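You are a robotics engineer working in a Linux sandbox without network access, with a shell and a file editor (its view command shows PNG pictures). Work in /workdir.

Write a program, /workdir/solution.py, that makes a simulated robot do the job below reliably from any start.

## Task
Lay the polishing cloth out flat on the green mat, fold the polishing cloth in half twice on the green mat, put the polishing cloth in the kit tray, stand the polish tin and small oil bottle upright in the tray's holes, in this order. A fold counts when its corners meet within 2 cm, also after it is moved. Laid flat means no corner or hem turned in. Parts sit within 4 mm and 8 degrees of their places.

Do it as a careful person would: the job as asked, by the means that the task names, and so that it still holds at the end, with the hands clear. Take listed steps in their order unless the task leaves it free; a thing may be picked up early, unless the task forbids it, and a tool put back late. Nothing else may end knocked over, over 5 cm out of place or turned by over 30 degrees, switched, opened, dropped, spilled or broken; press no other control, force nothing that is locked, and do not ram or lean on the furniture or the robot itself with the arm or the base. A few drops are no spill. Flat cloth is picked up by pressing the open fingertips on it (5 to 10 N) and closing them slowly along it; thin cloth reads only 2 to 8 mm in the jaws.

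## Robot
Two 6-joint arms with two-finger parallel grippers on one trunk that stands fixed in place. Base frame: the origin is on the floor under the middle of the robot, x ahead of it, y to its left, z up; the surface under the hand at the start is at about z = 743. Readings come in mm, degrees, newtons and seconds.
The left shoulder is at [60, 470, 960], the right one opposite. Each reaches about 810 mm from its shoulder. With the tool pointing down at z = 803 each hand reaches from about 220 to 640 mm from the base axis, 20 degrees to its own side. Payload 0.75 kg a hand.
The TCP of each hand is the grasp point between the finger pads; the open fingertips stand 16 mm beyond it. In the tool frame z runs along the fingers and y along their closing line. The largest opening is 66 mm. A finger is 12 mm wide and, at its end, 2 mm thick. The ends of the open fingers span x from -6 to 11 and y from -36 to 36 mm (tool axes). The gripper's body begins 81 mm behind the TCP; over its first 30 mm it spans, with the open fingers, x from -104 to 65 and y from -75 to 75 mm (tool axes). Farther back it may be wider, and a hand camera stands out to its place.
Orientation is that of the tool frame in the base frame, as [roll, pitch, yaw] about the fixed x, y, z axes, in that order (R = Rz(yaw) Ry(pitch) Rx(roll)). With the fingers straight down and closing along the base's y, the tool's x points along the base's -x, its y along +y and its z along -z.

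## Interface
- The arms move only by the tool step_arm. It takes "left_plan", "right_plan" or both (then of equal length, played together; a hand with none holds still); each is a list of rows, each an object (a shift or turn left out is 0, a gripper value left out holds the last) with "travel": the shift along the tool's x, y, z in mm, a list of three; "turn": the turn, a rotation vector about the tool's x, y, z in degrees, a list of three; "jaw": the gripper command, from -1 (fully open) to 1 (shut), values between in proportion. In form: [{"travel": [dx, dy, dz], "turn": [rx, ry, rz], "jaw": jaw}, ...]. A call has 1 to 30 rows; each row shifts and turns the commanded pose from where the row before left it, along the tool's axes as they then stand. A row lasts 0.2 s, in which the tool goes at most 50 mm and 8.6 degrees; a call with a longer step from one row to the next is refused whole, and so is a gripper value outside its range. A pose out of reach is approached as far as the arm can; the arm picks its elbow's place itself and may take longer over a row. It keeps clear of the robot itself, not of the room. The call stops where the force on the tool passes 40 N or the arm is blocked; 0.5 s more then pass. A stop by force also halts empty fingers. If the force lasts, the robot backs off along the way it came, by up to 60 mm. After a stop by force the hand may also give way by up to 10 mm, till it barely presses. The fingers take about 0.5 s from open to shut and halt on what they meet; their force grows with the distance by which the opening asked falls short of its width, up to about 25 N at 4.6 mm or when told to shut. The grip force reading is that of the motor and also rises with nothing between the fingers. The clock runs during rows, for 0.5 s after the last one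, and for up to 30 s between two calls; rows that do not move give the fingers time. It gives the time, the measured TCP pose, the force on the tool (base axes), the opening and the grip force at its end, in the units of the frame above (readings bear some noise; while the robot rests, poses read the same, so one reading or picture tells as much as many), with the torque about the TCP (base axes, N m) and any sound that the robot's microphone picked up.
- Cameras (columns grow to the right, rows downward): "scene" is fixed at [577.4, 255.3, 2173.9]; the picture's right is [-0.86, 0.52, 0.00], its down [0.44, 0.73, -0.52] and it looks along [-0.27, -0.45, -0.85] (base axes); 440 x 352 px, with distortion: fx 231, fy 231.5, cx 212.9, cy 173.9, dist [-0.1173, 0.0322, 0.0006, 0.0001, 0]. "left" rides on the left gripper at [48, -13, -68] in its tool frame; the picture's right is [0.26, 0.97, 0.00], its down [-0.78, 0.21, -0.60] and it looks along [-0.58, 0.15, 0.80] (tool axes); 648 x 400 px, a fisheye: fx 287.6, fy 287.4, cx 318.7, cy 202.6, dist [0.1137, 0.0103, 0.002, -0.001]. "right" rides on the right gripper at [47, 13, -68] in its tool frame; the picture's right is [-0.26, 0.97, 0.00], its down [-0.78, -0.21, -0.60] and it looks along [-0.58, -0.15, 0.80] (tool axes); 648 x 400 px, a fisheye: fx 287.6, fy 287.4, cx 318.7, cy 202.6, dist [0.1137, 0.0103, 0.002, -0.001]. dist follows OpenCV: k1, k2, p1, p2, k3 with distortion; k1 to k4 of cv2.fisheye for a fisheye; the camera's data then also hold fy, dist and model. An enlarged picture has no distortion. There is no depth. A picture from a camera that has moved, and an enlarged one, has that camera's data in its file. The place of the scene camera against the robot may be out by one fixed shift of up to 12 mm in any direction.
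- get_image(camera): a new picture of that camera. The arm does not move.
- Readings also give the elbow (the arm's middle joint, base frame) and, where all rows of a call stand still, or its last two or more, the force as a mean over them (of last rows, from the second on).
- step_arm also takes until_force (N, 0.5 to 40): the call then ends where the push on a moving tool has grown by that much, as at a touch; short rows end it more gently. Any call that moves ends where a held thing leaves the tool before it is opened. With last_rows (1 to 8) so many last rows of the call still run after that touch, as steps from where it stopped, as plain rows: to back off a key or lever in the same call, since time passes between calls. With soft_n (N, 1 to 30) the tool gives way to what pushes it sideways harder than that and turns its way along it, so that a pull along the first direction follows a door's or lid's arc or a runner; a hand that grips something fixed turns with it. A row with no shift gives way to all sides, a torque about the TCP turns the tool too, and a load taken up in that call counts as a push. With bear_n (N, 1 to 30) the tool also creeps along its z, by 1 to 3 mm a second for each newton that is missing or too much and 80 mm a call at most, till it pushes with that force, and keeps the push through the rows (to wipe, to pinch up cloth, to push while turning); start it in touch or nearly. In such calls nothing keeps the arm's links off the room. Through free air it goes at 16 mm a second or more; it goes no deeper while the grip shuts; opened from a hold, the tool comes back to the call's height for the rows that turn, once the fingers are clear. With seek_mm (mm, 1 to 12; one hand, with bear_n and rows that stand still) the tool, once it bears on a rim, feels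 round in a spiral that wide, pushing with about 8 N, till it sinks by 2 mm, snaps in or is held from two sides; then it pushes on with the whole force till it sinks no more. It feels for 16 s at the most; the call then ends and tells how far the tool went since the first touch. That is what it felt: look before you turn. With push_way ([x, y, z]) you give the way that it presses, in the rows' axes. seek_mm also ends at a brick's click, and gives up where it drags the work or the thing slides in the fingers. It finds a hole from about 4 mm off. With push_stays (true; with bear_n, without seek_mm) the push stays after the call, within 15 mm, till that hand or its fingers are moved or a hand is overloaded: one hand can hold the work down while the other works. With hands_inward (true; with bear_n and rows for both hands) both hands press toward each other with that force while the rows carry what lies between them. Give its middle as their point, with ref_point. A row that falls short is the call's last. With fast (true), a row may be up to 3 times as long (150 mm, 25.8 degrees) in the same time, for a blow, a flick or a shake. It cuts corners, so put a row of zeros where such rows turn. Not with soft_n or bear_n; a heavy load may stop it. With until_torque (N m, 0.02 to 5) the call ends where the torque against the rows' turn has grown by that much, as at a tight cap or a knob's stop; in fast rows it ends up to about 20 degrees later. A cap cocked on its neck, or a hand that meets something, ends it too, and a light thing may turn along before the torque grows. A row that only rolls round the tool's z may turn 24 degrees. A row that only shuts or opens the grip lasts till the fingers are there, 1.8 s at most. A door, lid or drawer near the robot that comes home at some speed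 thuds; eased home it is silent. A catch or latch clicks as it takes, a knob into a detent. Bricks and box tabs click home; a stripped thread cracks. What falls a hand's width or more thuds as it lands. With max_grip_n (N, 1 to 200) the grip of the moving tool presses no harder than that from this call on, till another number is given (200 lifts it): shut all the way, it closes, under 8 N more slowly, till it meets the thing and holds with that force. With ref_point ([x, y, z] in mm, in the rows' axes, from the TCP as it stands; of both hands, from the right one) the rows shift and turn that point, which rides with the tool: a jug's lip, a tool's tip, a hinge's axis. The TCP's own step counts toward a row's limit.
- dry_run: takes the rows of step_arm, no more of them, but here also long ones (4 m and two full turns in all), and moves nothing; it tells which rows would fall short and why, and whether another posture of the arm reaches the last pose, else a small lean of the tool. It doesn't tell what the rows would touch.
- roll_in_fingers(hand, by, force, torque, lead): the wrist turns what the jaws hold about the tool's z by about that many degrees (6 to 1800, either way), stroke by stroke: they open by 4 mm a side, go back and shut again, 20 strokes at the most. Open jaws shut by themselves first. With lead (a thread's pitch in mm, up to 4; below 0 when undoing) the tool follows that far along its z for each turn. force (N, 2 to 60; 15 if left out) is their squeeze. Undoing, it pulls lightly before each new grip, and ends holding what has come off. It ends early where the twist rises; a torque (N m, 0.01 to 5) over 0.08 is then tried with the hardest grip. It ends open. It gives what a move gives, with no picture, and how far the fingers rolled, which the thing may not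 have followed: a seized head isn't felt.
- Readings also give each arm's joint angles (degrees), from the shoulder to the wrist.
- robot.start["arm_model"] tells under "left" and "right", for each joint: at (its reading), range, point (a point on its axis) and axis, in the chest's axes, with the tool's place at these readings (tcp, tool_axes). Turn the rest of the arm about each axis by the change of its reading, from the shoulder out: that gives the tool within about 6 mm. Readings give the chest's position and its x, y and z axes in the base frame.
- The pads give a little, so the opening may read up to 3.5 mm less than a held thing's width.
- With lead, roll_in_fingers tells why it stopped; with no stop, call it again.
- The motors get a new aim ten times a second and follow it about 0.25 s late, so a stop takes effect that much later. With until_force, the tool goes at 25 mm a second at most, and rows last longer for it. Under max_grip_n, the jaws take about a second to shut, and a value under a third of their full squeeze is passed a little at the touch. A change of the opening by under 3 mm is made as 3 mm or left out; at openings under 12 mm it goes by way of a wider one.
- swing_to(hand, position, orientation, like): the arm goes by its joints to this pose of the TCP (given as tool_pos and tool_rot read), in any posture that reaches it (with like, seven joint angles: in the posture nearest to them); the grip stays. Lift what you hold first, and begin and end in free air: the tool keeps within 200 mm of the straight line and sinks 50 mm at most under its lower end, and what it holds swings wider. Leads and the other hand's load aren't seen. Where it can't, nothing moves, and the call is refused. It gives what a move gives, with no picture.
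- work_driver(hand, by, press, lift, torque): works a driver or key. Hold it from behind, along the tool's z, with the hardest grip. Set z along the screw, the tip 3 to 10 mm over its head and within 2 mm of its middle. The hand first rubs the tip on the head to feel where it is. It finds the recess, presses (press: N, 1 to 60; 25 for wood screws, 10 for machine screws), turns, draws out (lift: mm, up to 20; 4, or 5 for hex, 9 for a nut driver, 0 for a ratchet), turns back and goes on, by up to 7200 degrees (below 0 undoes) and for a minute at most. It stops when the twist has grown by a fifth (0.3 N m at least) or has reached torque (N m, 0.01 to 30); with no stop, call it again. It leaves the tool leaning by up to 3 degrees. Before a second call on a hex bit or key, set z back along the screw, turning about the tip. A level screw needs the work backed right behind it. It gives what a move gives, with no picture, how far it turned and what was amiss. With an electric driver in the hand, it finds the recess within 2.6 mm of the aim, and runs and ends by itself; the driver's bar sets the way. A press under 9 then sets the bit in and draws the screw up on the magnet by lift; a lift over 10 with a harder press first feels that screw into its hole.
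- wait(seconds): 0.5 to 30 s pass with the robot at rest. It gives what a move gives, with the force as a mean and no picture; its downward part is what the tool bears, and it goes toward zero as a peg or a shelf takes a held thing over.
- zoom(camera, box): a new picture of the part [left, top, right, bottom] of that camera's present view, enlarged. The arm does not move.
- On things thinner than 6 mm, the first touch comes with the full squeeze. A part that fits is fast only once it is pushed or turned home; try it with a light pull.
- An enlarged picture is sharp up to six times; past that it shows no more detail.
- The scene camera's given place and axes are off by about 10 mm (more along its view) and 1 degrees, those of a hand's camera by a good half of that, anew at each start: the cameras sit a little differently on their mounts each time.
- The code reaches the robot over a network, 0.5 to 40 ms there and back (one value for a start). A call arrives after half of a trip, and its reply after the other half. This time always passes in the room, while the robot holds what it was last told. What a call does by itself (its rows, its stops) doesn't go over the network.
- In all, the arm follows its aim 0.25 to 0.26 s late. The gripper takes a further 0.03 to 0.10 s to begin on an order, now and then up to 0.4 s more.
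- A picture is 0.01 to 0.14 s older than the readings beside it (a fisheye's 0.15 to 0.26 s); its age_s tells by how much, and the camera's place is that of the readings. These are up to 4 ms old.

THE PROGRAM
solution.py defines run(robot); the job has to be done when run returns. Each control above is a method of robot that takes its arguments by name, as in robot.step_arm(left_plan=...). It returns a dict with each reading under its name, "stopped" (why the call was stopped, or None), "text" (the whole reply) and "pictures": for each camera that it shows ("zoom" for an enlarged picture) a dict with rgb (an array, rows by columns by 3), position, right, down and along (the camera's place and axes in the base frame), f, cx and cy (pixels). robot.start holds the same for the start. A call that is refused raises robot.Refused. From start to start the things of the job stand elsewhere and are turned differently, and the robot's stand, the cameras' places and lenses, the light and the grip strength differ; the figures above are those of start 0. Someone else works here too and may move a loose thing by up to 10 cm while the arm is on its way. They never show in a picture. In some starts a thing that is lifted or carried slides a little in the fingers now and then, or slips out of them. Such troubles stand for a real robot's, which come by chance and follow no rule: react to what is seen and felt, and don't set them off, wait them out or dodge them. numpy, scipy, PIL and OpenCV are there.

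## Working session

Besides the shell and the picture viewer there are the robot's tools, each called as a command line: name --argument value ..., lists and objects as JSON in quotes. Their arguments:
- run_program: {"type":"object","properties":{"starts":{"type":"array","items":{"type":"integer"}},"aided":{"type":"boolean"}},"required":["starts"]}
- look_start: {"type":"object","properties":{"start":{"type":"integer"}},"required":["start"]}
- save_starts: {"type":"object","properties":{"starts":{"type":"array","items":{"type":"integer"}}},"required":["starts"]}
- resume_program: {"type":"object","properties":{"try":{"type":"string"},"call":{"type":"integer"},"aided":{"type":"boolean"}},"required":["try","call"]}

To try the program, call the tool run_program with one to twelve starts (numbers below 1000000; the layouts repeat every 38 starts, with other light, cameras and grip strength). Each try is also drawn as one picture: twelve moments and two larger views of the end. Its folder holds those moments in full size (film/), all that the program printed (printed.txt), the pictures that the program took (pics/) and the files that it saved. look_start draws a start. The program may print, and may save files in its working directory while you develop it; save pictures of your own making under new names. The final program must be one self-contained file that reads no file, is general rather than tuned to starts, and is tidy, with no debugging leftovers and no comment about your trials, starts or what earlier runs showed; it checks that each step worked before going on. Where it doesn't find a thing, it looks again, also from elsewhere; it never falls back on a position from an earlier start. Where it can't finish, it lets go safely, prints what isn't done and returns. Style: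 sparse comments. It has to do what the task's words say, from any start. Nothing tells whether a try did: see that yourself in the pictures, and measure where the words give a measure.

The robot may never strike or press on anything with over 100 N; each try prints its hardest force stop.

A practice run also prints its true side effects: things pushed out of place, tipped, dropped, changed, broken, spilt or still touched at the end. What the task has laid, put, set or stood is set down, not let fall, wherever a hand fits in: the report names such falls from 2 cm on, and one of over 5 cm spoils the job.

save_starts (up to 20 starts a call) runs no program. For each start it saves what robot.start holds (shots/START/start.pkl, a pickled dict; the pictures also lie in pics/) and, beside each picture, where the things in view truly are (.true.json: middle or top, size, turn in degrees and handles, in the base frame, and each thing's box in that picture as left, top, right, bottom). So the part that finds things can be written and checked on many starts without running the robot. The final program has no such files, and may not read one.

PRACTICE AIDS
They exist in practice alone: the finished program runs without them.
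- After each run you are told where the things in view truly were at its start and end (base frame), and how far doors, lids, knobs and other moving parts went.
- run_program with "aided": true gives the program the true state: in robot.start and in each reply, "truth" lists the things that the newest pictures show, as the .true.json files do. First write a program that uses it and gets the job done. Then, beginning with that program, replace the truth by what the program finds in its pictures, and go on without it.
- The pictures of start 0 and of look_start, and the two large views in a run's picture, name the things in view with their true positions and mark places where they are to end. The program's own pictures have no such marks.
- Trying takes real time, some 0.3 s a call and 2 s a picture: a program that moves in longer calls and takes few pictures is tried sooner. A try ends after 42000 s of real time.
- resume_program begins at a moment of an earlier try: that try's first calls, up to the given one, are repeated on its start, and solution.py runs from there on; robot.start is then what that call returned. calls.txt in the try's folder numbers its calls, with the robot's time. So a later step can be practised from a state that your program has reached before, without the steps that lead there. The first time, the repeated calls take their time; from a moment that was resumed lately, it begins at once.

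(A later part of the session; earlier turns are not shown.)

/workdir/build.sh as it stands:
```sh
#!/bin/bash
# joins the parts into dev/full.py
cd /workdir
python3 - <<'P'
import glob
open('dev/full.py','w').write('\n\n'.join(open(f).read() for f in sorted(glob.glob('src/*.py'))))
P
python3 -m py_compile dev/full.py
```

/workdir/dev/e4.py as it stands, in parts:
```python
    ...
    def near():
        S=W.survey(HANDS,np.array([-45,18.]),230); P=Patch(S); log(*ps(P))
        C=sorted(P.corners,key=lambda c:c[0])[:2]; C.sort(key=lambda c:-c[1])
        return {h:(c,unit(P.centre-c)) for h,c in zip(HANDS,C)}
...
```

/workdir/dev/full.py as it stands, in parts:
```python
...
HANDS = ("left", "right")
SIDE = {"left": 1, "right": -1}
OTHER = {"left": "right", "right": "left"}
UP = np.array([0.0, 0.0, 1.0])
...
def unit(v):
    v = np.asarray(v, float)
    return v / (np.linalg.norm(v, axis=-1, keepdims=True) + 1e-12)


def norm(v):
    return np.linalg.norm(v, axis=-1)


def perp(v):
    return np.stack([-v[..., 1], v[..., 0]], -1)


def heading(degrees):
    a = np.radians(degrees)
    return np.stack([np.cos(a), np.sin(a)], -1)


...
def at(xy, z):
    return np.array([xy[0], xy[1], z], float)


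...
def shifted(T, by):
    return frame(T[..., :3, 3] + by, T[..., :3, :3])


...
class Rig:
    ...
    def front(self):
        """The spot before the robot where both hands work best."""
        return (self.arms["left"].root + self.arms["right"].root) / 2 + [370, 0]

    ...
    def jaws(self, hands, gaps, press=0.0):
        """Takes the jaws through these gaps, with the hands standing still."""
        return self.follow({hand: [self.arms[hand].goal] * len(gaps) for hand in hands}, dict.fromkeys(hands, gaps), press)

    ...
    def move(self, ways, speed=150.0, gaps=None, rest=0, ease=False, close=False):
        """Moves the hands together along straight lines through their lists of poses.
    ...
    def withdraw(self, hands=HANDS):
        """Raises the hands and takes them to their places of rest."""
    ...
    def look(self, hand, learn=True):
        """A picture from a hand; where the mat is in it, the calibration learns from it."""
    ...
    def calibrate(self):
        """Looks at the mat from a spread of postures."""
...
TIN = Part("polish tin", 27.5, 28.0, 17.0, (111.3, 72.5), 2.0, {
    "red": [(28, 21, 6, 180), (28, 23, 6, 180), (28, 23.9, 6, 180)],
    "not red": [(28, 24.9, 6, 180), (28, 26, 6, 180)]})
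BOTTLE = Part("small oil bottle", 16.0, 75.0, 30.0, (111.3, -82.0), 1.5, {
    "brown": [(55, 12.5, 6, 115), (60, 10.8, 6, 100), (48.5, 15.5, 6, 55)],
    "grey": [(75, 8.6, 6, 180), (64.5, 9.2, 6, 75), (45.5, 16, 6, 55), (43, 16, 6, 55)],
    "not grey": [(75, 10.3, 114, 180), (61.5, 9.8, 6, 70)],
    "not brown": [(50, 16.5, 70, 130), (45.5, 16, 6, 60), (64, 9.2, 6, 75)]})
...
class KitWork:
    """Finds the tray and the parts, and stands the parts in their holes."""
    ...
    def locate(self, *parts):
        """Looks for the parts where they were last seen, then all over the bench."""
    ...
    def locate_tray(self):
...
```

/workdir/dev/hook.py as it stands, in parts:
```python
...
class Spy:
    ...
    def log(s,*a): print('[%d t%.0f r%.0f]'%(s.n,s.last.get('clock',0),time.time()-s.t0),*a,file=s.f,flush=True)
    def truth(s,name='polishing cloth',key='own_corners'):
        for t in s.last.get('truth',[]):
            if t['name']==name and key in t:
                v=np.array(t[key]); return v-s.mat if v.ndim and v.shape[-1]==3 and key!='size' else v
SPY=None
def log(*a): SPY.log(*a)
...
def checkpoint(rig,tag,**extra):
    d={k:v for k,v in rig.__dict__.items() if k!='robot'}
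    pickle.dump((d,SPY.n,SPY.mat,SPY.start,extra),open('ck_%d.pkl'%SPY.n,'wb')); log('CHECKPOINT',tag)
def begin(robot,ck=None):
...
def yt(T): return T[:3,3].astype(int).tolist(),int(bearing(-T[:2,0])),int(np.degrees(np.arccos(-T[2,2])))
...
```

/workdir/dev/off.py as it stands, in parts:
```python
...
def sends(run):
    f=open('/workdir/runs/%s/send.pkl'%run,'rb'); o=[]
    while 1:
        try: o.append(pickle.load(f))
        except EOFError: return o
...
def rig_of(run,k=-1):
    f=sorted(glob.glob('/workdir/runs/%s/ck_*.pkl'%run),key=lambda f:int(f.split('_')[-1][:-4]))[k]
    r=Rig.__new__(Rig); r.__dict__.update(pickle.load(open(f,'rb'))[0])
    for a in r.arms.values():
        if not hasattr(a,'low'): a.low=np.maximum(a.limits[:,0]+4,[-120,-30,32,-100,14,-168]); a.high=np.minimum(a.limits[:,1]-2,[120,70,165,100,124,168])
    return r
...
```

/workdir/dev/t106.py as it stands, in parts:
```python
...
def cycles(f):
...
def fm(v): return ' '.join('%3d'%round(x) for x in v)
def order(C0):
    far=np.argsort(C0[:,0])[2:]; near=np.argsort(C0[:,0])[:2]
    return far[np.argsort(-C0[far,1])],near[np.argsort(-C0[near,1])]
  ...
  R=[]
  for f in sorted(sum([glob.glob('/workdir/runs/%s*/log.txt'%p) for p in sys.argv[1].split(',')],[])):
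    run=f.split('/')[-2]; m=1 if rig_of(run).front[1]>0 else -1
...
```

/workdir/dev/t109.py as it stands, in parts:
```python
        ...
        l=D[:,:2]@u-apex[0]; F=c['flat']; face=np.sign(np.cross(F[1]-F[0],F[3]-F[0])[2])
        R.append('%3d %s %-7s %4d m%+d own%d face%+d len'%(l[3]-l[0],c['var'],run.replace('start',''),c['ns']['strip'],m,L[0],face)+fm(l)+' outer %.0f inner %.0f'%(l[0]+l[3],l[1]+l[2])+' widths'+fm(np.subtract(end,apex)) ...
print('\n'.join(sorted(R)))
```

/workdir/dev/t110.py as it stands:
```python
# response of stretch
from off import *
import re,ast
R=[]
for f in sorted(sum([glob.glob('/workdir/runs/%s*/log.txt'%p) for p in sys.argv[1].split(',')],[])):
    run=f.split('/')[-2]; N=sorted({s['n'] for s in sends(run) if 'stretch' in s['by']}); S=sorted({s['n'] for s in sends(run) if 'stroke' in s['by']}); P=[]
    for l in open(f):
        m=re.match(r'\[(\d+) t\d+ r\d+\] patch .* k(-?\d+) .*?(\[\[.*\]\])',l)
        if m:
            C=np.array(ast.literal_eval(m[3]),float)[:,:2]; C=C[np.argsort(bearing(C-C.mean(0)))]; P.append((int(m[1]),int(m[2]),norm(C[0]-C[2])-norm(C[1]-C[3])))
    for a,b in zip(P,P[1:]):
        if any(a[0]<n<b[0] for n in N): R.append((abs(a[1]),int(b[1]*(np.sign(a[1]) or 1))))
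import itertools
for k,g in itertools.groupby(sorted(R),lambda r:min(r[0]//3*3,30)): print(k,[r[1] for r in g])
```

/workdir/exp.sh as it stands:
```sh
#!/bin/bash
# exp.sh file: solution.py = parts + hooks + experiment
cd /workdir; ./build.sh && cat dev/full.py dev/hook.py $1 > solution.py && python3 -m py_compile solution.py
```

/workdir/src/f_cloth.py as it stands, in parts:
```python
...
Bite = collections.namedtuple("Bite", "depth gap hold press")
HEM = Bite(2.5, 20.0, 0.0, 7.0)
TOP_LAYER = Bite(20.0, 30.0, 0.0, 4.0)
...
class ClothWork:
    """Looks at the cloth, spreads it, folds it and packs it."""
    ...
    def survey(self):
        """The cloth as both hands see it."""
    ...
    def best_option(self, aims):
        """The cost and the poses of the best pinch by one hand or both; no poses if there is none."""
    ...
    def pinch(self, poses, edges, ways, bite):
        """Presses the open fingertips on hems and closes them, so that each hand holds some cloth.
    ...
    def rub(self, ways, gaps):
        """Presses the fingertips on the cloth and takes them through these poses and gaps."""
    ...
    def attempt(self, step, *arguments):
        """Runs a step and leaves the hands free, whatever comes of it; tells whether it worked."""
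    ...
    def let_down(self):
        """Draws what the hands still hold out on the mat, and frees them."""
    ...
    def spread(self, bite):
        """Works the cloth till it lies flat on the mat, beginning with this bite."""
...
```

run_program --starts '[3,5,8,11,13,14,18,19,32,36]' --aided true

```text
start 3: the program ran to its end; ended at 1399 s after 938 calls; force stops 0; side effects: none; picture: runs/114_start3/film.png
truly, at the start (base frame, mm): polishing cloth middle [380.0, 110.0, 761.0], its own corners [[317.0, 189.0, 744.0], [388.0, 115.0, 744.0], [488.0, 10.0, 744.0], [319.0, 130.0, 748.0]], 21% lying open; green mat top [443.0, 131.0, 743.0], turned -90.0 degrees; kit tray top [364.0, -254.0, 745.0], turned -90.0 degrees; polish tin middle [497.0, 422.0, 754.0], turned 90.0 degrees; small oil bottle middle [262.0, 423.0, 777.0], turned -114.0 degrees; kit tray middle [403.0, -254.0, 755.0], turned -90.0 degrees
truly, at the end (base frame, mm): polishing cloth middle [394.0, 60.0, 746.0], its own corners [[263.0, 245.0, 753.0], [301.0, -63.0, 746.0], [522.0, -124.0, 750.0], [557.0, 174.0, 745.0]], 88% lying open; green mat top [443.0, 131.0, 743.0], turned -90.0 degrees; kit tray top [364.0, -255.0, 745.0], turned -90.0 degrees; polish tin middle [497.0, 422.0, 754.0], turned 90.0 degrees; small oil bottle middle [262.0, 423.0, 777.0], turned -114.0 degrees; kit tray middle [403.0, -255.0, 755.0], turned -90.0 degrees; teal dowel middle [352.0, -599.0, 783.0], turned -90.0 degrees; teal dowel middle [390.0, -599.0, 783.0], turned -90.0 degrees; teal dowel middle [428.0, -599.0, 783.0], turned -90.0 degrees; teal dowel middle [466.0, -599.0, 783.0], turned -90.0 degrees; dowel holder middle [428.0, -599.0, 751.0], turned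 -90.0 degrees; teal dowel middle [504.0, -599.0, 783.0], turned -90.0 degrees
Trying again: the cloth slipped, or an arm was stopped
Trying again: the cloth slipped, or an arm was stopped

start 5: the program ran to its end; ended at 1285 s after 811 calls; force stops 0; side effects: none; picture: runs/114_start5/film.png
truly, at the start (base frame, mm): polishing cloth middle [582.0, -43.0, 759.0], its own corners [[525.0, 72.0, 744.0], [584.0, -44.0, 744.0], [669.0, -143.0, 744.0], [479.0, -66.0, 744.0]], 30% lying open; green mat top [493.0, -19.0, 743.0], turned -90.0 degrees; kit tray top [414.0, -404.0, 745.0], turned -90.0 degrees; polish tin middle [427.0, 292.0, 754.0], turned 145.0 degrees; small oil bottle middle [528.0, 276.0, 777.0], turned 164.0 degrees; kit tray middle [453.0, -404.0, 755.0], turned -90.0 degrees
truly, at the end (base frame, mm): polishing cloth middle [428.0, -30.0, 748.0], its own corners [[533.0, -49.0, 744.0], [526.0, -85.0, 744.0], [529.0, -87.0, 748.0], [514.0, -81.0, 749.0]], 27% lying open; green mat top [493.0, -19.0, 743.0], turned -90.0 degrees; kit tray top [414.0, -404.0, 745.0], turned -90.0 degrees; polish tin middle [427.0, 292.0, 754.0], turned 145.0 degrees; small oil bottle middle [528.0, 276.0, 777.0], turned 164.0 degrees; kit tray middle [453.0, -404.0, 755.0], turned -90.0 degrees; four-slot shelf middle [483.0, 680.0, 746.0], turned -90.0 degrees; teal dowel middle [402.0, -749.0, 783.0], turned -90.0 degrees; teal dowel middle [440.0, -749.0, 783.0], turned -90.0 degrees
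Trying again: the fingers did not take the cloth

start 8: the program ran to its end; ended at 1588 s after 1021 calls; force stops 0; side effects: none; picture: runs/114_start8/film.png
truly, at the start (base frame, mm): polishing cloth middle [484.0, -50.0, 760.0], its own corners [[455.0, 39.0, 744.0], [505.0, -62.0, 744.0], [557.0, -161.0, 744.0], [366.0, -62.0, 744.0]], 26% lying open; green mat top [443.0, 31.0, 743.0], turned -90.0 degrees; kit tray top [364.0, -354.0, 745.0], turned -90.0 degrees; polish tin middle [623.0, 334.0, 754.0], turned 159.0 degrees; small oil bottle middle [382.0, 341.0, 777.0], turned 97.0 degrees; kit tray middle [403.0, -354.0, 755.0], turned -90.0 degrees
truly, at the end (base frame, mm): polishing cloth middle [430.0, 31.0, 749.0], its own corners [[529.0, 78.0, 748.0], [502.0, 98.0, 749.0], [533.0, 73.0, 752.0], [530.0, 67.0, 746.0]], 25% lying open; green mat top [443.0, 31.0, 743.0], turned -90.0 degrees; kit tray top [364.0, -354.0, 745.0], turned -90.0 degrees; polish tin middle [623.0, 334.0, 754.0], turned 159.0 degrees; small oil bottle middle [382.0, 341.0, 777.0], turned 97.0 degrees; kit tray middle [403.0, -354.0, 755.0], turned -90.0 degrees; teal dowel middle [352.0, -699.0, 783.0], turned -90.0 degrees; teal dowel middle [390.0, -699.0, 783.0], turned -90.0 degrees; teal dowel middle [428.0, -699.0, 783.0], turned -90.0 degrees; teal dowel middle [466.0, -699.0, 783.0], turned -90.0 degrees; dowel holder middle [428.0, -699.0, 751.0], turned -90.0 degrees; teal dowel middle [504.0, -699.0, 783.0], turned -90.0 degrees

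start 11: the program ran to its end; ended at 1495 s after 943 calls; force stops 0; side effects: none; picture: runs/114_start11/film.png
truly, at the start (base frame, mm): polishing cloth middle [401.0, -46.0, 757.0], its own corners [[327.0, 48.0, 744.0], [412.0, -49.0, 744.0], [512.0, -138.0, 744.0], [331.0, -57.0, 744.0]], 27% lying open; green mat top [393.0, 31.0, 743.0], turned -90.0 degrees; kit tray top [314.0, -354.0, 745.0], turned -90.0 degrees; polish tin middle [355.0, 324.0, 754.0], turned 81.0 degrees; small oil bottle middle [434.0, 327.0, 777.0], turned 94.0 degrees; kit tray middle [353.0, -354.0, 755.0], turned -90.0 degrees
truly, at the end (base frame, mm): polishing cloth middle [320.0, -344.0, 750.0], its own corners [[250.0, -265.0, 759.0], [246.0, -267.0, 753.0], [255.0, -249.0, 747.0], [257.0, -266.0, 750.0]], 26% lying open; green mat top [393.0, 31.0, 743.0], turned -90.0 degrees; kit tray top [314.0, -354.0, 745.0], turned -90.0 degrees; polish tin middle [355.0, 324.0, 754.0], turned 81.0 degrees; small oil bottle middle [434.0, 327.0, 777.0], turned 94.0 degrees; kit tray middle [353.0, -354.0, 755.0], turned -90.0 degrees; teal dowel middle [340.0, -699.0, 783.0], turned -90.0 degrees; teal dowel middle [378.0, -699.0, 783.0], turned -90.0 degrees; teal dowel middle [302.0, -699.0, 783.0], turned -90.0 degrees; teal dowel middle [416.0, -699.0, 783.0], turned -90.0 degrees; teal dowel middle [454.0, -699.0, 783.0], turned -90.0 degrees; dowel holder middle [378.0, -699.0, 751.0], turned -90.0 degrees; four-slot shelf middle [383.0, 730.0, 746.0], turned -90.0 degrees
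Trying again: the cloth slipped, or an arm was stopped

start 13: the program ran to its end; ended at 1979 s after 1229 calls; force stops 0; side effects: none; picture: runs/114_start13/film.png
truly, at the start (base frame, mm): polishing cloth middle [407.0, -146.0, 760.0], its own corners [[326.0, -82.0, 744.0], [421.0, -142.0, 744.0], [540.0, -179.0, 744.0], [332.0, -149.0, 744.0]], 22% lying open; green mat top [393.0, -69.0, 743.0], turned -90.0 degrees; kit tray top [314.0, -454.0, 745.0], turned -90.0 degrees; polish tin middle [275.0, 218.0, 754.0], turned -99.0 degrees; small oil bottle middle [470.0, 242.0, 777.0], turned -6.0 degrees; kit tray middle [353.0, -454.0, 755.0], turned -90.0 degrees; teak offcut middle [768.0, -429.0, 751.0], turned -102.0 degrees
truly, at the end (base frame, mm): polishing cloth middle [415.0, -21.0, 745.0], its own corners [[575.0, 140.0, 744.0], [253.0, 137.0, 747.0], [253.0, -180.0, 751.0], [574.0, -179.0, 746.0]], 99% lying open; green mat top [393.0, -69.0, 743.0], turned -90.0 degrees; kit tray top [314.0, -454.0, 745.0], turned -90.0 degrees; polish tin middle [275.0, 218.0, 754.0], turned -99.0 degrees; small oil bottle middle [470.0, 242.0, 777.0], turned -6.0 degrees; kit tray middle [353.0, -454.0, 755.0], turned -90.0 degrees; four-slot shelf middle [383.0, 630.0, 746.0], turned -90.0 degrees; sample fob middle [554.0, 570.0, 760.0], turned -90.0 degrees; three-slot shelf middle [473.0, 630.0, 746.0], turned -90.0 degrees; yellow sample disc middle [602.0, 581.0, 773.0], turned -90.0 degrees; sample fob middle [554.0, 617.0, 760.0], turned -90.0 degrees; red sample disc middle [602.0, 639.0, 773.0], turned -90.0 degrees; sample holder middle [578.0, 640.0, 748.0], turned -90.0 degrees
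Trying again: the cloth slipped, or an arm was stopped

start 14: the program ran to its end; ended at 1381 s after 805 calls; force stops 0; side effects: none; picture: runs/114_start14/film.png
truly, at the start (base frame, mm): polishing cloth middle [422.0, -79.0, 758.0], its own corners [[333.0, -19.0, 744.0], [397.0, -102.0, 744.0], [575.0, -129.0, 744.0], [355.0, -93.0, 744.0]], 25% lying open; green mat top [393.0, -19.0, 743.0], turned -90.0 degrees; kit tray top [314.0, -404.0, 745.0], turned -90.0 degrees; polish tin middle [271.0, 295.0, 754.0], turned -60.0 degrees; small oil bottle middle [562.0, 282.0, 777.0], turned 4.0 degrees; kit tray middle [353.0, -404.0, 755.0], turned -90.0 degrees
truly, at the end (base frame, mm): polishing cloth middle [445.0, -38.0, 747.0], its own corners [[555.0, -75.0, 744.0], [536.0, -94.0, 747.0], [535.0, -96.0, 746.0], [533.0, -92.0, 761.0]], 27% lying open; green mat top [393.0, -19.0, 743.0], turned -90.0 degrees; kit tray top [314.0, -404.0, 745.0], turned -90.0 degrees; polish tin middle [271.0, 295.0, 754.0], turned -60.0 degrees; small oil bottle middle [562.0, 282.0, 777.0], turned 4.0 degrees; kit tray middle [353.0, -404.0, 755.0], turned -90.0 degrees; four-slot shelf middle [383.0, 680.0, 746.0], turned -90.0 degrees; three-slot shelf middle [473.0, 680.0, 746.0], turned -90.0 degrees; yellow sample disc middle [602.0, 631.0, 773.0], turned -90.0 degrees; teal dowel middle [340.0, -749.0, 783.0], turned -90.0 degrees; teal dowel middle [378.0, -749.0, 783.0], turned -90.0 degrees; teal dowel middle [302.0, -749.0, 783.0], turned -90.0 degrees; teal dowel middle [416.0, -749.0, 783.0], turned -90.0 degrees; teal dowel middle [454.0, -749.0, 783.0], turned -90.0 degrees
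Trying again: the cloth slipped, or an arm was stopped

start 18: the program ran to its end; ended at 1215 s after 825 calls; force stops 0; side effects: none; picture: runs/114_start18/film.png
truly, at the start (base frame, mm): polishing cloth middle [522.0, -119.0, 756.0], its own corners [[451.0, -15.0, 744.0], [534.0, -125.0, 744.0], [637.0, -224.0, 744.0], [450.0, -128.0, 744.0]], 28% lying open; green mat top [543.0, -69.0, 743.0], turned -90.0 degrees; kit tray top [464.0, -454.0, 745.0], turned -90.0 degrees; polish tin middle [521.0, 280.0, 754.0], turned -161.0 degrees; small oil bottle middle [559.0, 208.0, 777.0], turned 171.0 degrees; four-slot shelf middle [533.0, 630.0, 746.0], turned -90.0 degrees; three-slot shelf middle [623.0, 630.0, 746.0], turned -90.0 degrees; kit tray middle [503.0, -454.0, 755.0], turned -90.0 degrees; sample fob middle [704.0, 616.0, 760.0], turned -90.0 degrees; sample fob middle [704.0, 569.0, 760.0], turned -90.0 degrees; sample holder middle [728.0, 640.0, 748.0], turned -90.0 degrees; red sample disc middle [752.0, 639.0, 773.0], turned -90.0 degrees; yellow sample disc middle [752.0, 581.0, 773.0], turned -90.0 degrees
truly, at the end (base frame, mm): polishing cloth middle [467.0, -36.0, 749.0], its own corners [[642.0, -166.0, 752.0], [347.0, -158.0, 744.0], [386.0, 110.0, 745.0], [565.0, 112.0, 748.0]], 74% lying open; green mat top [543.0, -69.0, 743.0], turned -90.0 degrees; kit tray top [464.0, -454.0, 745.0], turned -90.0 degrees; polish tin middle [521.0, 280.0, 754.0], turned -161.0 degrees; small oil bottle middle [559.0, 208.0, 777.0], turned 171.0 degrees; kit tray middle [503.0, -454.0, 755.0], turned -90.0 degrees; four-slot shelf middle [533.0, 630.0, 746.0], turned -90.0 degrees
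Trying again: the fingers did not take the cloth
Trying again: the cloth slipped, or an arm was stopped

start 19: the program ran to its end; ended at 1572 s after 988 calls; force stops 0; side effects: none; picture: runs/114_start19/film.png
truly, at the start (base frame, mm): polishing cloth middle [408.0, 20.0, 760.0], its own corners [[395.0, 140.0, 744.0], [404.0, 16.0, 744.0], [458.0, -152.0, 744.0], [355.0, 70.0, 744.0]], 25% lying open; green mat top [393.0, 81.0, 743.0], turned -90.0 degrees; kit tray top [314.0, -304.0, 745.0], turned -90.0 degrees; polish tin middle [299.0, 398.0, 754.0], turned -41.0 degrees; small oil bottle middle [387.0, 363.0, 777.0], turned 111.0 degrees; kit tray middle [353.0, -304.0, 755.0], turned -90.0 degrees
truly, at the end (base frame, mm): polishing cloth middle [432.0, 8.0, 751.0], its own corners [[468.0, 14.0, 744.0], [500.0, 93.0, 760.0], [528.0, 76.0, 744.0], [543.0, -42.0, 744.0]], 31% lying open; green mat top [393.0, 81.0, 743.0], turned -90.0 degrees; kit tray top [314.0, -309.0, 745.0], turned -89.0 degrees; polish tin middle [299.0, 398.0, 754.0], turned -41.0 degrees; small oil bottle middle [387.0, 363.0, 777.0], turned 111.0 degrees; kit tray middle [353.0, -308.0, 755.0], turned -89.0 degrees; teal dowel middle [340.0, -649.0, 783.0], turned -90.0 degrees; teal dowel middle [302.0, -649.0, 783.0], turned -90.0 degrees; teal dowel middle [378.0, -649.0, 783.0], turned -90.0 degrees; teal dowel middle [416.0, -649.0, 783.0], turned -90.0 degrees; teal dowel middle [454.0, -649.0, 783.0], turned -90.0 degrees; dowel holder middle [378.0, -649.0, 751.0], turned -90.0 degrees
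Trying again: the fingers did not take the cloth
Trying again: a move was out of reach or in the way of something

start 32: the program ran to its end; ended at 1990 s after 1274 calls; force stops 0; side effects: none; picture: runs/114_start32/film.png
truly, at the start (base frame, mm): polishing cloth middle [403.0, -99.0, 760.0], its own corners [[343.0, -1.0, 744.0], [404.0, -106.0, 744.0], [512.0, -203.0, 744.0], [332.0, -82.0, 746.0]], 25% lying open; green mat top [443.0, -69.0, 743.0], turned -90.0 degrees; kit tray top [364.0, -454.0, 745.0], turned -90.0 degrees; polish tin middle [337.0, 232.0, 754.0], turned 9.0 degrees; small oil bottle middle [486.0, 226.0, 777.0], turned -149.0 degrees; kit tray middle [403.0, -454.0, 755.0], turned -90.0 degrees
truly, at the end (base frame, mm): polishing cloth middle [417.0, -16.0, 745.0], its own corners [[262.0, -187.0, 749.0], [578.0, -168.0, 744.0], [572.0, 156.0, 747.0], [250.0, 131.0, 757.0]], 99% lying open; green mat top [443.0, -69.0, 743.0], turned -90.0 degrees; kit tray top [364.0, -454.0, 745.0], turned -90.0 degrees; polish tin middle [337.0, 232.0, 754.0], turned 9.0 degrees; small oil bottle middle [486.0, 226.0, 777.0], turned -149.0 degrees; kit tray middle [403.0, -454.0, 755.0], turned -90.0 degrees; four-slot shelf middle [433.0, 630.0, 746.0], turned -90.0 degrees; three-slot shelf middle [523.0, 630.0, 746.0], turned -90.0 degrees; sample fob middle [604.0, 570.0, 760.0], turned -90.0 degrees; sample fob middle [604.0, 617.0, 760.0], turned -90.0 degrees; yellow sample disc middle [652.0, 581.0, 773.0], turned -90.0 degrees
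Trying again: the fingers did not take the cloth

start 36: the program ran to its end; ended at 1998 s after 1253 calls; force stops 0; side effects: none; picture: runs/114_start36/film.png
truly, at the start (base frame, mm): polishing cloth middle [432.0, -11.0, 757.0], its own corners [[372.0, 84.0, 744.0], [427.0, -8.0, 744.0], [559.0, -87.0, 744.0], [331.0, -57.0, 744.0]], 29% lying open; green mat top [443.0, 81.0, 743.0], turned -90.0 degrees; kit tray top [364.0, -304.0, 745.0], turned -90.0 degrees; polish tin middle [431.0, 389.0, 754.0], turned -118.0 degrees; small oil bottle middle [548.0, 349.0, 777.0], turned 47.0 degrees; kit tray middle [403.0, -304.0, 755.0], turned -90.0 degrees
truly, at the end (base frame, mm): polishing cloth middle [373.0, -304.0, 749.0], its own corners [[295.0, -229.0, 760.0], [299.0, -222.0, 755.0], [308.0, -215.0, 753.0], [304.0, -224.0, 752.0]], 27% lying open; green mat top [443.0, 81.0, 743.0], turned -90.0 degrees; kit tray top [364.0, -304.0, 745.0], turned -90.0 degrees; polish tin middle [431.0, 389.0, 754.0], turned -118.0 degrees; small oil bottle middle [548.0, 349.0, 777.0], turned 47.0 degrees; kit tray middle [403.0, -304.0, 755.0], turned -90.0 degrees; teal dowel middle [352.0, -649.0, 783.0], turned -90.0 degrees; teal dowel middle [390.0, -649.0, 783.0], turned -90.0 degrees; teal dowel middle [428.0, -649.0, 783.0], turned -90.0 degrees; teal dowel middle [466.0, -649.0, 783.0], turned -90.0 degrees; dowel holder middle [428.0, -649.0, 751.0], turned -90.0 degrees; teal dowel middle [504.0, -649.0, 783.0], turned -90.0 degrees
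Trying again: no clear way for the arms
Trying again: no clear way for the arms
Trying again: no clear way for the arms
```

```bash
cd /workdir/dev; python3 t106.py 114; grep -E "FAILURE|Traceback" ../runs/114*/log.txt | cut -c9-120;  python3 t110.py 114
```

```text
Agn 114_11    850 m-1 k-13 g1.9 1.9 h -5   5 |x  2   2 y -3  -6 z  0   4 S  7 |g5.3 5.6 -10  10  -1   1 : -1   4  -4   2 :  8   2   4  10 M 22 | -5  13  -4  -3 T 21
Agn 114_14    742 m+1 k-11 g2.1 2.1 h -4   0 |x -5   2 y -7  -1 z 13   1 S 16 |g4.8 4.8  -7  -5  19  -7 :  5   3  -8   0 :  3   4   1  18 M 33
Agn 114_32    471 m+1 k -4 g2.0 2.0 h -3  -1 |x  2   3 y -2  -1 z  0   2 S  4 |g4.4 4.8  -5  -2   6   0 :  2  -2  -2   2 :  1   1   2   3 M 11 | -3  -2   2   2 T  7
Agn 114_36    375 m-1 k -4 g2.2 2.2 h  1   1 |x  1   1 y -8   2 z 15   6 S 17 |g5.3 5.7  -4   3   6  -5 :  2   1  -5   2 :  1   2   3   8 M 14 |  2   2   4  -8 T 16
Agn 114_5     347 m+1 k -1 g2.0 2.1 h -3  -5 |x  2   2 y -1   1 z  1   1 S  2 |g5.0 5.5  -7   0   6   2 :  6   4  -7  -3 :  1   1  15  14 M 23 | -2   2   4  -6 T 19
Agn 114_8     953 m-1 k -3 g1.9 1.9 h -1   4 |x  5   1 y -3  -3 z  0   7 S  8 |g3.8 5.1 -27   6  10  11 : 11   1  -9  -2 :  6   5   3   9 M 42
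Ago 114_11    163 m-1 k  0 g1.9 1.9 h  0   0 |x  0  -1 y -3  -2 z  7   5 S  8 |g5.0 5.3 -16   4   7   5 :  4   0  -2  -2 :  1   3   8  16 M 27
Ago 114_13    389 m+1 k -2 g2.0 2.0 h-12   1 |x-10   3 y  4   5 z  9   1 S 14 |g4.8 5.4 -13  17  -3  -2 :  9 -14   4   1 :  1   1   1  12 M 38
Ago 114_19    716 m-1 k  9 g2.0 2.0 h  1   1 |x 32  44 y 12   6 z -4   4 S 45
Ago 114_3     531 m-1 k -6 g2.0 2.2 h -4  -2 |x  3  21 y -8 -27 z -3   4 S 35
Ago 114_36   1165 m-1 k -1 g2.2 2.2 h  1   4 |x  3   1 y -5  -2 z  0   7 S  7 |g4.2 5.1  -6   8  -1   0 : -2  -5   4   3 :  9  10  13  19 M 15 | -2   8   0  -6 T 20
Ago 114_5     743 m+1 k  2 g2.1 2.0 h -2   0 |x  1   5 y  2   4 z  4   0 S  6 |g5.5 5.6 -13  16  -3  -1 :  1 -22   9  12 :  6   1   1   5 M 38
Ago 114_8     324 m-1 k  4 g1.9 1.9 h  1   2 |x  2   7 y -3   3 z 11   1 S 12 |g5.4 5.1 -18  -8  22   4 : 10   5 -14  -1 :  2   8   1   3 M 46
Asn 114_13    173 m+1 k  1 g2.0 2.0 h  3   0 |x  2   0 y  0   1 z  2   3 S  3 |g2.7 3.4  -9   5   9  -5 : -4  -6  -1  11 :  1   1   2   3 M 19 | -1   6   6 -10 T 23
Asn 114_18    391 m+1 k-16 g2.1 2.1 h  0  -3 |x  1  -1 y-10  -7 z  9   0 S 13 |g2.1 2.3  -6 -13  29 -10 : 26 -54 -25  52 :  1   1   2   4 M106
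Asn 114_19    258 m-1 k -2 g2.0 2.0 h -1   2 |x -1   2 y -4   5 z  8  15 S 16 |g3.5 2.9 -22   7  11   4 :  9  -2  -5  -2 :  1   1   1  17 M 35
Asn 114_3     231 m-1 k -4 g2.0 2.0 h 11   0 |x 10   0 y-13 -10 z  6   6 S 17
Asn 114_32    717 m+1 k 13 g2.0 2.0 h  3 -10 |x  5  -1 y  5   8 z  5  19 S 21 |g2.8 2.4 -42  11  39  -7 : 36 -42 -63  69 :  1   1   1   1 M140
Asn 114_36    592 m-1 k -2 g2.2 2.2 h -8   3 |x  1   0 y  0   0 z  3   1 S  3 |g7.7 3.3 -28 -21  50  -2 : 72 -65 -66  59 :  1   8   2   1 M158
Asn 114_5     598 m+1 k -1 g2.1 2.0 h -3  12 |x  1  15 y  6  10 z  1  -2 S 18
Asn 114_8     133 m-1 k  1 g1.9 2.2 h -1   7 |x  2  10 y  6   8 z  7   4 S 13 |g2.2 2.6 -17 -17  42  -7 :106 -61 -123  78 :  1   1   4   2 M236
Aso 114_11    584 m-1 k -6 g1.9 1.6 h  8   3 |x 10   3 y-11 -11 z  5  -2 S 16 |g7.8 2.8 -50  33  30 -13 : 54 -52 -61  59 :  1   4  14   1 M141
Aso 114_13    696 m+1 k  1 g2.0 2.0 h  5  -2 |x  2   2 y -1   3 z  5   0 S  5 |g7.1 2.7 -30  12   8  10 :-17  -4   9  12 :  1   3   1   6 M 50
Aso 114_19    930 m-1 k -6 g2.0 2.0 h -6  -4 |x -1  -1 y -6  -4 z  7   1 S  9 |g6.4 2.6 -29 -32  58   3 : 51 -34 -61  45 : 17   1   1   1 M143
Aso 114_32    209 m+1 k  4 g2.0 2.0 h  2  -3 |x  0  -1 y  2   2 z  9   1 S  9 |g2.8 3.2 -26   8   8  10 :  5 -13   3   5 :  1   1   1  11 M 39
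Aso 114_36    174 m-1 k  9 g2.2 2.2 h -2  -5 |x -2  -1 y  2   7 z  5   2 S  7 |g2.6 3.1 -26 -17  59 -15 : 73 -48 -95  70 :  1   2   1   1 M188
Aso 114_5     194 m+1 k -3 g2.0 2.0 h -3   0 |x  3   1 y -3  -4 z  0   1 S  4 |g2.5 2.5 -20  -2  45 -24 : 62 -54 -65  57 :  2   1   1   3 M143
Aso 114_8     629 m-1 k -7 g1.9 1.9 h -4  18 |x  2  46 y -1 -16 z  1   0 S 49
114_start13/log.txt:[1228 t1975 r3879] FAILURE the polishing cloth could not be laid flat
114_start14/log.txt:[405 t682 r1249] FAILURE the polishing cloth could not be laid flat
114_start18/log.txt:[824 t1211 r2494] FAILURE the polishing cloth could not be laid flat
114_start3/log.txt:[906 t1395 r2820] FAILURE the polishing cloth could not be laid flat
114_start32/log.txt:[1272 t1986 r3971] FAILURE the polishing cloth could not be laid flat
0 [6, 6, 30]
3 [0, 0, 0, 0, 3, 3, -5, -3, -3, -3, -2, -2, -2, 1, 2, 4, 4, -2, 2, 2, 2, 4]
6 [-5, -5, 4, 4, -14, -9, -5, -1, 0, 2, 2, 4]
9 [-3, 0, 3, 5, -4, 6, -8, -1, 6]
12 [-2, 6, 13]
15 [3]
18 [-1]
21 [3]
27 [7]
30 [3]
```

```bash
cd /workdir/dev; cat > t107.py <<'P'
from t106 import *
R=[]
for f in sorted(sum([glob.glob('/workdir/runs/%s*/log.txt'%p) for p in sys.argv[1].split(',')],[])):
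    run=f.split('/')[-2]; m=1 if rig_of(run).front[1]>0 else -1; S=sends(run)
    for c in cycles(f):
        if 'packet' not in c or 's' in c['var'] or len(c['hang'])<4: continue
        A,B=order(c['flat']); b=c['var'][:1]=='B'; i=int((m>0)!=b); L=[A[i],B[i],B[1-i],A[1-i]]; D=c['packet'][L]; t=0 if b else 20*m; E=(D[:,:2]-D[:,:2].mean(0))@heading(t)
        C=c['strip'][L][:,:2]; u=unit(C[2]-C[1]); t0=np.array([(C[0]-C[1])@u,(C[2]-C[3])@u]); o=''
        for H in c['hang'][-2:]: H=H[L]; r=np.hypot(H[:,0],H[:,2]); o+=' |'+fm([r[1]-r[0],r[2]-r[3]]-t0)
        h='right' if (m>0)!=b else 'left'; s=[s for s in S if c['ns']['strip']<s['n']<c['ns']['packet'] and 'scoop' in s['by'] and s['h']==h][-4:]; P=s[0]['P']; sg=np.sign(P[:2,1]@u)
        mid=(C[0]+C[3])/2; v=perp(u); v*=np.sign(v@(P[:2,3]-mid))
        R.append('%3d %s %-7s %4d'%(np.abs([E[1]-E[0],E[2]-E[3]]-t0).max(),c['var'][0],run.replace('start',''),c['ns']['strip'])+o+' |'+fm([E[1]-E[0],E[2]-E[3]]-t0)+'  off %3.0f %3.0f dep %2.0f roll %4.1f %4.1f z%4.1f Fz %3.0f %3.0f g%.1f x'%((P[:2,3]-mid)@u,(s[1]['P'][:2,3]-mid)@u,(P[:2,3]-mid)@v,57*P[2,1]*sg,57*s[1]['P'][2,1]*sg,P[2,3],s[0]['F'][2],s[1]['F'][2],s[3]['gap'])+fm([(C[1]-C[0])@v,(C[2]-C[3])@v]))
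print('\n'.join(sorted(R)))
P
python3 t107.py 109,114; for r in 13 14 32; do grep -E "patch|lay_out|trail|FAIL" ../runs/114_start$r/log.txt | grep -B22 FAIL | grep patch | cut -d' ' -f1,5- | sed 's/\. */ /g; s/  */ /g' | cut -c1-150 | tail -7; echo; done
```

```text
  3 A 114_32   496 | -3   5 | -4   8 |  3   4  off   1   3 dep  7 roll -0.2 -0.1 z 3.2 Fz  10  10 g4.8 x  3   2
  5 B 109_21   608 |  2   4 |  1   6 |  6   3  off  -2  -2 dep 16 roll  0.4  0.6 z 7.5 Fz   8   7 g5.5 x  4  -1
  6 A 114_5    376 |  3   6 |  3   8 |  6   3  off   3   5 dep  5 roll  0.3  0.2 z 4.2 Fz   6  -2 g5.7 x  2   2
  7 A 109_10   624 |  1  10 |  1  10 |  8   2  off  -3  -1 dep  3 roll -0.1 -0.0 z 4.1 Fz  11  10 g5.2 x  1   2
  7 A 109_7    378 |  1   4 |  2   5 |  8   3  off  -3   1 dep  4 roll -0.3  0.2 z 3.1 Fz  10   2 g6.1 x -1   3
  8 A 109_20   157 |  8  10 |  6  11 |  8   6  off  -4  -3 dep  5 roll -0.1 -0.1 z 2.6 Fz  11   9 g6.6 x  2  -1
  8 A 114_36   400 |  0  13 |  1  14 | -1   9  off  -3  -1 dep  6 roll -0.0 -0.0 z 3.1 Fz  10   1 g5.7 x  1   1
  8 A 114_36  1190 |  6   2 |  8   3 |  9   1  off  -2  -2 dep  7 roll -0.2 -0.3 z 2.3 Fz   9  10 g7.7 x  3   1
  8 B 109_25   303 |  3  11 |  3  12 |  9   9  off   1   2 dep 14 roll  0.6  0.7 z 7.9 Fz   7   7 g5.2 x  5   1
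  8 B 109_28   219 |  2   4 |  2   4 |  8   3  off   2   4 dep 16 roll  0.4  0.7 z 8.0 Fz   9   8 g5.2 x  2  -3
 11 A 109_21   416 |  5   4 |  6  10 | 11  -3  off   1   1 dep  5 roll -0.0 -0.1 z 4.2 Fz  12  11 g5.4 x  0   3
 14 A 109_0    485 |  0   1 |  0   2 | 14   0  off  -6  -4 dep  1 roll  0.0  0.1 z 4.1 Fz   8   8 g5.7 x  4   0
 14 A 114_8    353 | -1  13 |  0  15 |  6  14  off  -1  -1 dep  5 roll  0.1 -0.3 z 4.0 Fz  10   9 g5.8 x  2   7
 15 B 109_6    648 |  5   7 |  6   9 | 15  15  off  -4  -3 dep 15 roll  0.4  0.6 z 7.9 Fz   9   8 g4.0 x  2   0
 16 A 109_7    722 |  6  25 | -1   7 | 10 -17  off  -1   1 dep  3 roll -0.2  0.1 z 3.3 Fz  11  10 g7.2 x  0  -3
 16 A 114_11   188 | 14   4 | 13   5 | 17   4  off  -3  -3 dep  5 roll  0.1  0.2 z 3.5 Fz  10  10 g5.3 x  0  -1
 17 A 114_11   879 | 11  -1 | 12   0 | 17   5  off  -5  -3 dep  4 roll -0.1 -0.1 z 4.3 Fz   8   8 g5.3 x  2   2
 18 B 109_20   541 |  4  17 |  4  20 | 18  14  off   3   3 dep 15 roll  0.4  0.5 z 8.1 Fz   8   7 g5.5 x  1  -1
 19 A 109_2    211 |  9   6 |  7   9 | 20  -1  off  -2  -2 dep  7 roll -0.2 -0.1 z 2.5 Fz   8   9 g5.0 x  2   2
 19 A 114_14   767 |  0  17 | -1  19 |  3  19  off   6   6 dep  7 roll  0.1  0.2 z 3.3 Fz   9   9 g4.8 x  2  -5
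 20 B 109_21   208 | 13   0 | 13   1 | 20  -1  off  -2  -1 dep 16 roll  0.3  0.5 z 7.3 Fz   9   8 g5.5 x  1   2
 21 A 109_25   773 |  8   2 | 10   5 | 21   3  off  -5  -4 dep  5 roll  0.2  0.2 z 3.3 Fz  10  10 g5.5 x  0   6
 21 B 109_7    163 | 15  12 | 13  16 | 21  10  off   2   2 dep 15 roll  0.6  0.5 z 8.5 Fz   6   7 g5.3 x  1  -2
 23 A 109_6    320 |  9   8 |  7   9 | 23   7  off  -7  -7 dep  7 roll  0.1 -0.2 z 2.4 Fz  10   2 g5.6 x 10   1
 24 A 109_10   204 |  0  29 |  0  31 |  5  25  off   0   2 dep  5 roll  0.0  0.2 z 3.7 Fz  10  -0 g4.6 x  3  -3
 24 A 114_13   418 | 20   3 | 20   4 | 25   3  off   0   0 dep  3 roll  0.1 -0.0 z 3.4 Fz  11   9 g5.4 x  3 -10
 24 A 114_5    772 | 15   0 | 15   0 | 25   0  off  -0  -0 dep  5 roll  0.3  0.3 z 3.7 Fz  11   0 g5.6 x  5   1
 26 B 109_1    756 |  4   9 | 22  23 | 19  27  off   1   2 dep 15 roll  0.2  0.4 z 7.3 Fz   9   9 g5.0 x  7   2
 29 A 114_8    978 | 18   4 | 15   1 | 29   2  off  -1   1 dep  5 roll  0.4  1.0 z 4.1 Fz  10  -2 g3.8 x  5   1
 51 A 109_2    682 | 54  52 | 51  46 |  4  51  off  -1  -0 dep  3 roll  0.0 -0.1 z 3.2 Fz  11   9 g7.7 x  3  -3
[993 u2 44 [320 329 326 314 ] b [16 4 4 1 ] r16 s17 a0 98 k-5 [ 93 100 100 100 ] [[-145, 185, 6], [-121, -123, 14], [175, -141, 1], [179, 183, 3]] 0 9
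[1029 u1 41 [320 330 325 315 ] b [9 3 4 2 ] r15 s17 a0 98 k-2 [ 94 100 100 100 ] [[-146, 189, 5], [-122, -118, 12], [178, -131, 1], [178, 195, 4]] 0 9
[1069 u1 83 [325 323 322 326 ] b [ 4 11 2 12 ] r14 s19 a0 99 k6 [ 96 100 100 98 ] [[169, 228, 3], [175, -89, 1], [-131, -117, 8], [-148, 195, 15]] 0 9
[1105 u1 81 [322 326 319 325 ] b [ 1 12 2 4 ] r11 s11 a0 99 k-5 [ 96 98 100 100 ] [[177, 204, 3], [169, -116, 1], [-141, -120, 6], [-144, 201, 7]] 0 9
[1144 u10 75 [176 353 176 353 ] b [ 3 20 22 11 ] r84 s84 a0 38 k-0 [85 40 98 86 ] [[-83, 250, 5], [176, 141, 2], [193, 32, 5], [101, 289, 4]] 0 36
[1181 u13 80 [133 287 133 287 ] b [ 3 13 29 10 ] r66 s66 a0 19 k-0 [23 30 54 42 ] [[-84, 204, 1], [54, 33, 26], [116, 21, 2], [-3, 46, 1]] 0 19
[1211 u3 05 [332 336 300 283 ] b [17 5 9 0 ] r40 s16 a0 89 k-10 [ 87 100 100 82 ] [[-142, 152, 6], [165, 171, 1], [193, -139, 8], [-98, -63, 1]] 0 87

[198 u5 83 [325 327 323 327 ] b [3 5 5 5 ] r7 s6 a1 00 k-2 [100 30 99 97 ] [[190, 160, 1], [191, -162, 1], [-135, -162, 1], [-127, 150, 3]] 1 0
[245 u5 66 [325 327 321 326 ] b [4 5 4 8 ] r6 s5 a1 00 k-2 [100 32 99 99 ] [[186, 178, 4], [196, -144, 1], [-129, -150, 1], [-131, 160, 1]] 0 99
[268 u5 78 [324 326 324 326 ] b [4 5 4 9 ] r5 s5 a1 00 k-4 [100 31 98 100 ] [[190, 161, 4], [192, -161, 1], [-133, -162, 1], [-128, 152, 1]] 1 0
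[290 u5 57 [325 326 324 327 ] b [4 5 3 9 ] r5 s4 a1 00 k-3 [100 33 98 99 ] [[191, 161, 4], [193, -162, 1], [-133, -162, 1], [-126, 152, 1]] 1 0
[323 u5 53 [318 328 325 324 ] b [2 4 4 8 ] r7 s5 a0 99 k-2 [100 34 100 99 ] [[194, 160, 4], [192, -163, 1], [-132, -161, 9], [-125, 148, 1]] 0 97
[356 u5 56 [325 327 321 323 ] b [2 5 4 8 ] r4 s4 a1 00 k2 [100 33 99 99 ] [[189, 165, 4], [188, -159, 1], [-138, -154, 9], [-126, 154, 1]] 0 99
[378 u5 52 [324 326 324 324 ] b [4 5 3 9 ] r7 s4 a1 00 k0 [100 34 98 98 ] [[194, 164, 4], [193, -159, 1], [-130, -156, 10], [-119, 153, 1]] 0 98

[1057 u2 38 [316 324 327 316 ] b [ 2 15 10 5 ] r16 s10 a0 96 k13 [ 97 93 94 100 ] [[-190, -97, 14], [96, -73, 1], [120, 223, 12], [-185, 217, 2]] 0 95
[1084 u2 52 [321 326 324 325 ] b [16 4 6 3 ] r13 s21 a0 99 k-9 [ 99 100 100 99 ] [[117, -134, 1], [-175, -97, 6], [-189, 207, 1], [124, 185, 16]] 0 98
[1120 u1 59 [323 326 326 325 ] b [10 4 5 3 ] r7 s7 a1 00 k-3 [ 98 100 100 100 ] [[129, -117, 1], [-182, -106, 15], [-195, 209, 1], [124, 206, 13]] 1 0
[1155 u2 16 [325 329 325 323 ] b [ 2 14 3 4 ] r10 s6 a1 00 k6 [ 97 96 100 100 ] [[-184, -112, 8], [124, -87, 1], [130, 222, 5], [-192, 211, 1]] 0 98
[1202 u1 52 [324 326 326 327 ] b [10 4 2 3 ] r7 s6 a1 00 k-4 [ 99 100 100 99 ] [[136, -119, 1], [-170, -105, 11], [-190, 205, 1], [134, 204, 5]] 0 98
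[1232 u1 27 [322 323 325 327 ] b [8 3 2 3 ] r5 s10 a1 00 k-8 [ 99 100 100 100 ] [[136, -122, 1], [-177, -115, 15], [-190, 206, 1], [130, 205, 4]] 0 98
[1244 u1 32 [324 325 326 328 ] b [9 3 2 3 ] r6 s7 a1 00 k-2 [ 99 100 100 100 ] [[137, -123, 1], [-178, -118, 15], [-191, 202, 1], [133, 203, 5]] 1 0
```

```bash
cd /workdir; for d in $(ls runs | awk -F_ '!s[$1]++'); do n=${d:0:3}; [ $((10#$n)) -ge 30 ] && [ $((10#$n)) -le 90 ] && echo "$n $(grep -h -o -E "Fold\([0-9][^)]*\)|^CK=.*|^V=.*|^PLAN=.*|TWO_LAYERS = .*" runs/$d/solution.py | tr '\n' ' ' | cut -c1-170)"; done | awk '{k=$0; sub(/^[0-9]+ /,"",k); if(k!=p && k!="") print; p=k}' | head -40
```

```text
068 Fold(31, 0, (0, 24) Fold(60, 5.2, (36, 36) 
071 Fold(31, 0, (-6, -18) Fold(60, 5.2, (36, 36) 
074 CK='073_start20/ck_148.pkl'; V=dict(gap=36,depth=4,hold=0,press=7,pitch=0,lift=0) 
075 CK='073_start20/ck_148.pkl'; V=dict(gap=26,depth=1,hold=0,press=7,pitch=0) 
076 CK='073_start20/ck_148.pkl'; V=dict(gap=36,depth=4,hold=5,press=2,pitch=0) 
077 CK='073_start20/ck_148.pkl'; V=dict(gap=48,depth=10,hold=0,press=10,pitch=0) 
078 CK='073_start20/ck_148.pkl'; V=dict(gap=48,depth=10,hold=0,press=10,pitch=0,hang=1) 
079 CK='073_start20/ck_148.pkl'; V=dict(gap=48,depth=10,hold=0,press=10,pitch=0,speed=180,lift=0) 
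080 CK='073_start20/ck_148.pkl'; V=dict(gap=48,depth=10,hold=0,press=10,pitch=0,speed=70,lift=-18) 
081 CK='073_start20/ck_148.pkl'; V=dict(gap=48,depth=10,hold=0,press=10,pitch=0,speed=120,lift=45) 
082 CK='073_start20/ck_148.pkl'; V=dict(gap=48,depth=10,hold=0,press=10,pitch=np.r_[-10,-20,[-35]*8,-15],speed=120,lift=45) 
083 CK='073_start20/ck_148.pkl'; V=dict(gap=62,depth=17,hold=0,press=10,pitch=0,speed=120,lift=45) 
088 CK='086_start17/ck_117.pkl'; PLAN=[(28,0),(3,.8),(14,.3)]; ARGS=() 
089 CK='086_start32/ck_138.pkl'; PLAN=[(3,.8),(28,0),(14,.3)]; ARGS=() 
090 CK='086_start32/ck_138.pkl'; PLAN=[(3,.8),(28,0),(3,.8)]; ARGS=() 
```

```bash
cd /workdir && cat > dev/e37.py <<'P'
def trial(W,L,rng,k):
    rig=W.rig; m=W.side; f=W.folds[1]
    def C(): SPY.get_image(camera='scene'); return SPY.truth()[L]
    C0=C(); u=unit((C0[2]+C0[3]-C0[0]-C0[1])[:2]); v=perp(u); v*=-np.sign(v[0]); mid=C0[:,:2].mean(0)
    V=dict(gap=rng.choice([50,58,66]),hold=rng.choice([4.4,5.6,7.0]),press=rng.choice([1.5,4,9]),depth=rng.choice([12,21]),off=rng.choice([-3,0,3]),tilt=rng.choice([0,12,24]))
    p=mid+(k*14.82+V['off'])*u; far=HANDS[int(m>0)]
    edges={far:p-2*v,OTHER[far]:p+164*v}; ways={far:v[None],OTHER[far]:-v[None]}; bite=Bite(V['depth'],V['gap'],V['hold'],V['press'])
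    _,poses=W.best_option({h:(edges[h]+(bite.depth if h==far else 12)*ways[h][0],u,f.turn-f.lengthwise,m*(V['tilt'] if h==far else V['tilt']+26)) for h in HANDS})
    if not poses: log('NOPOSE',V); return True
    V['tilt']=yt(poses[far])[2]
    W.pinch(poses,edges,ways,bite); g=[rig.arms[h].gap for h in (far,OTHER[far])]; C1=C()
    T={h:a.target for h,a in rig.arms.items()}
    rig.move({h:shifted(T[h],50*UP) for h in T},70,close=True); C2=C(); g+=[rig.arms[h].gap for h in (far,OTHER[far])]
    if k==0: rig.look(far,False)
    log('TRIAL',repr(({a:float(b) for a,b in V.items()},k,g,u.round(3).tolist(),C0.tolist(),C1.tolist(),C2.tolist())))
    rig.move({h:shifted(T[h],-14*UP) for h in T},70,close=True); rig.jaws(HANDS,[20,40,62]); rig.move({h:shifted(T[h],35*UP) for h in T},90,close=True)
    C3=C(); ends={}; aims={}; slides={}
    for i,j in ((0,1),(3,2)):
        c=(C3[i,:2]+C3[j,:2])/2; h=HANDS[int(c[1]<mid[1])]; s=SIDE[h]; w=u*np.sign(u[1])*s; a=c+81*v-32*w; b=W.folds[0].centre+[0,s*(163-32+7)]
        slides[h]=b-a; aims[h]=((a+b)/2,heading(0))
    _,poses=W.best_option(aims)
    W.rub({h:np.array([shifted(T,at(s*slides[h],0)) for s in np.r_[-0.5:0.5:9j,0.5]]) for h,T in poses.items()},np.full(10,64))
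    C4=C(); return max(norm((C4[0]-C4[1])[:2]),norm((C4[2]-C4[3])[:2]))<18 and norm((C4[0]-C4[3])[:2])>305
@guarded
def run(robot):
    global SNAP
    SNAP=False
    rig=begin(robot); rig.calibrate(); K=KitWork(rig); K.locate(TIN,BOTTLE); K.locate_tray(); W=ClothWork(rig); W.TRIES=6; bite=HEM
    rng=np.random.default_rng(int(robot.start['left_tool_pos'][0]*10)+SEED)
    for cycle in range(3):
      if SPY.n>330: break
      try:
        P=W.spread(bite); checkpoint(rig,'flat',P=P); bite=HEM; F=SPY.truth(); log('variant','An')
        far=np.argsort(F[:,0])[2:]; near=np.argsort(F[:,0])[:2]; A,B=far[np.argsort(-F[far,1])],near[np.argsort(-F[near,1])]; i=int(W.side>0); L=[A[i],B[i],B[1-i],A[1-i]]
        if not W.attempt(W.fold,P,W.folds[0]): continue
        P=W.survey(); bite=TOP_LAYER; checkpoint(rig,'strip',P=P); C=SPY.truth()[L]
        if max(norm((C[0]-C[1])[:2]),norm((C[2]-C[3])[:2]))>15: continue
        for k in (0,2,-2,1,-1,0,2,-2,1,-1,0,0):
            if not trial(W,L,rng,k) or SPY.n>520: break
      except Failure as e: log('FAILURE',e); W.let_down()
    rig.withdraw()
SEED=0
P
cat > dev/_y.py <<'P'
@guarded
def run(robot):
    global SNAP
    SNAP=False
    rig=begin(robot,'109_start2/ck_211.pkl'); W=ClothWork(rig); rng=np.random.default_rng(1)
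    print([trial(W,[2,1,0,3],rng,k) for k in (0,2)])
P
cat dev/e37.py dev/_y.py > dev/_x.py; ./exp.sh dev/_x.py; grep -B1 -E "CHECKPOINT" runs/109_start2/log.txt | grep patch | head -2 | grep -o '\[\[.*'
```

```text
[[-194, -167, 1], [131, -168, 1], [132, 158, 1], [-192, 156, 8]] 1.0
[[63, -155, 1], [65, -152, 2], [66, 174, 9], [64, 171, 1]] 0.5
```

```bash
cd /workdir && sed -i 's/\[2,1,0,3\]/[2,3,0,1]/' dev/_y.py && cat dev/e37.py dev/_y.py > dev/_x.py; ./exp.sh dev/_x.py
```

```text
(no output)
```

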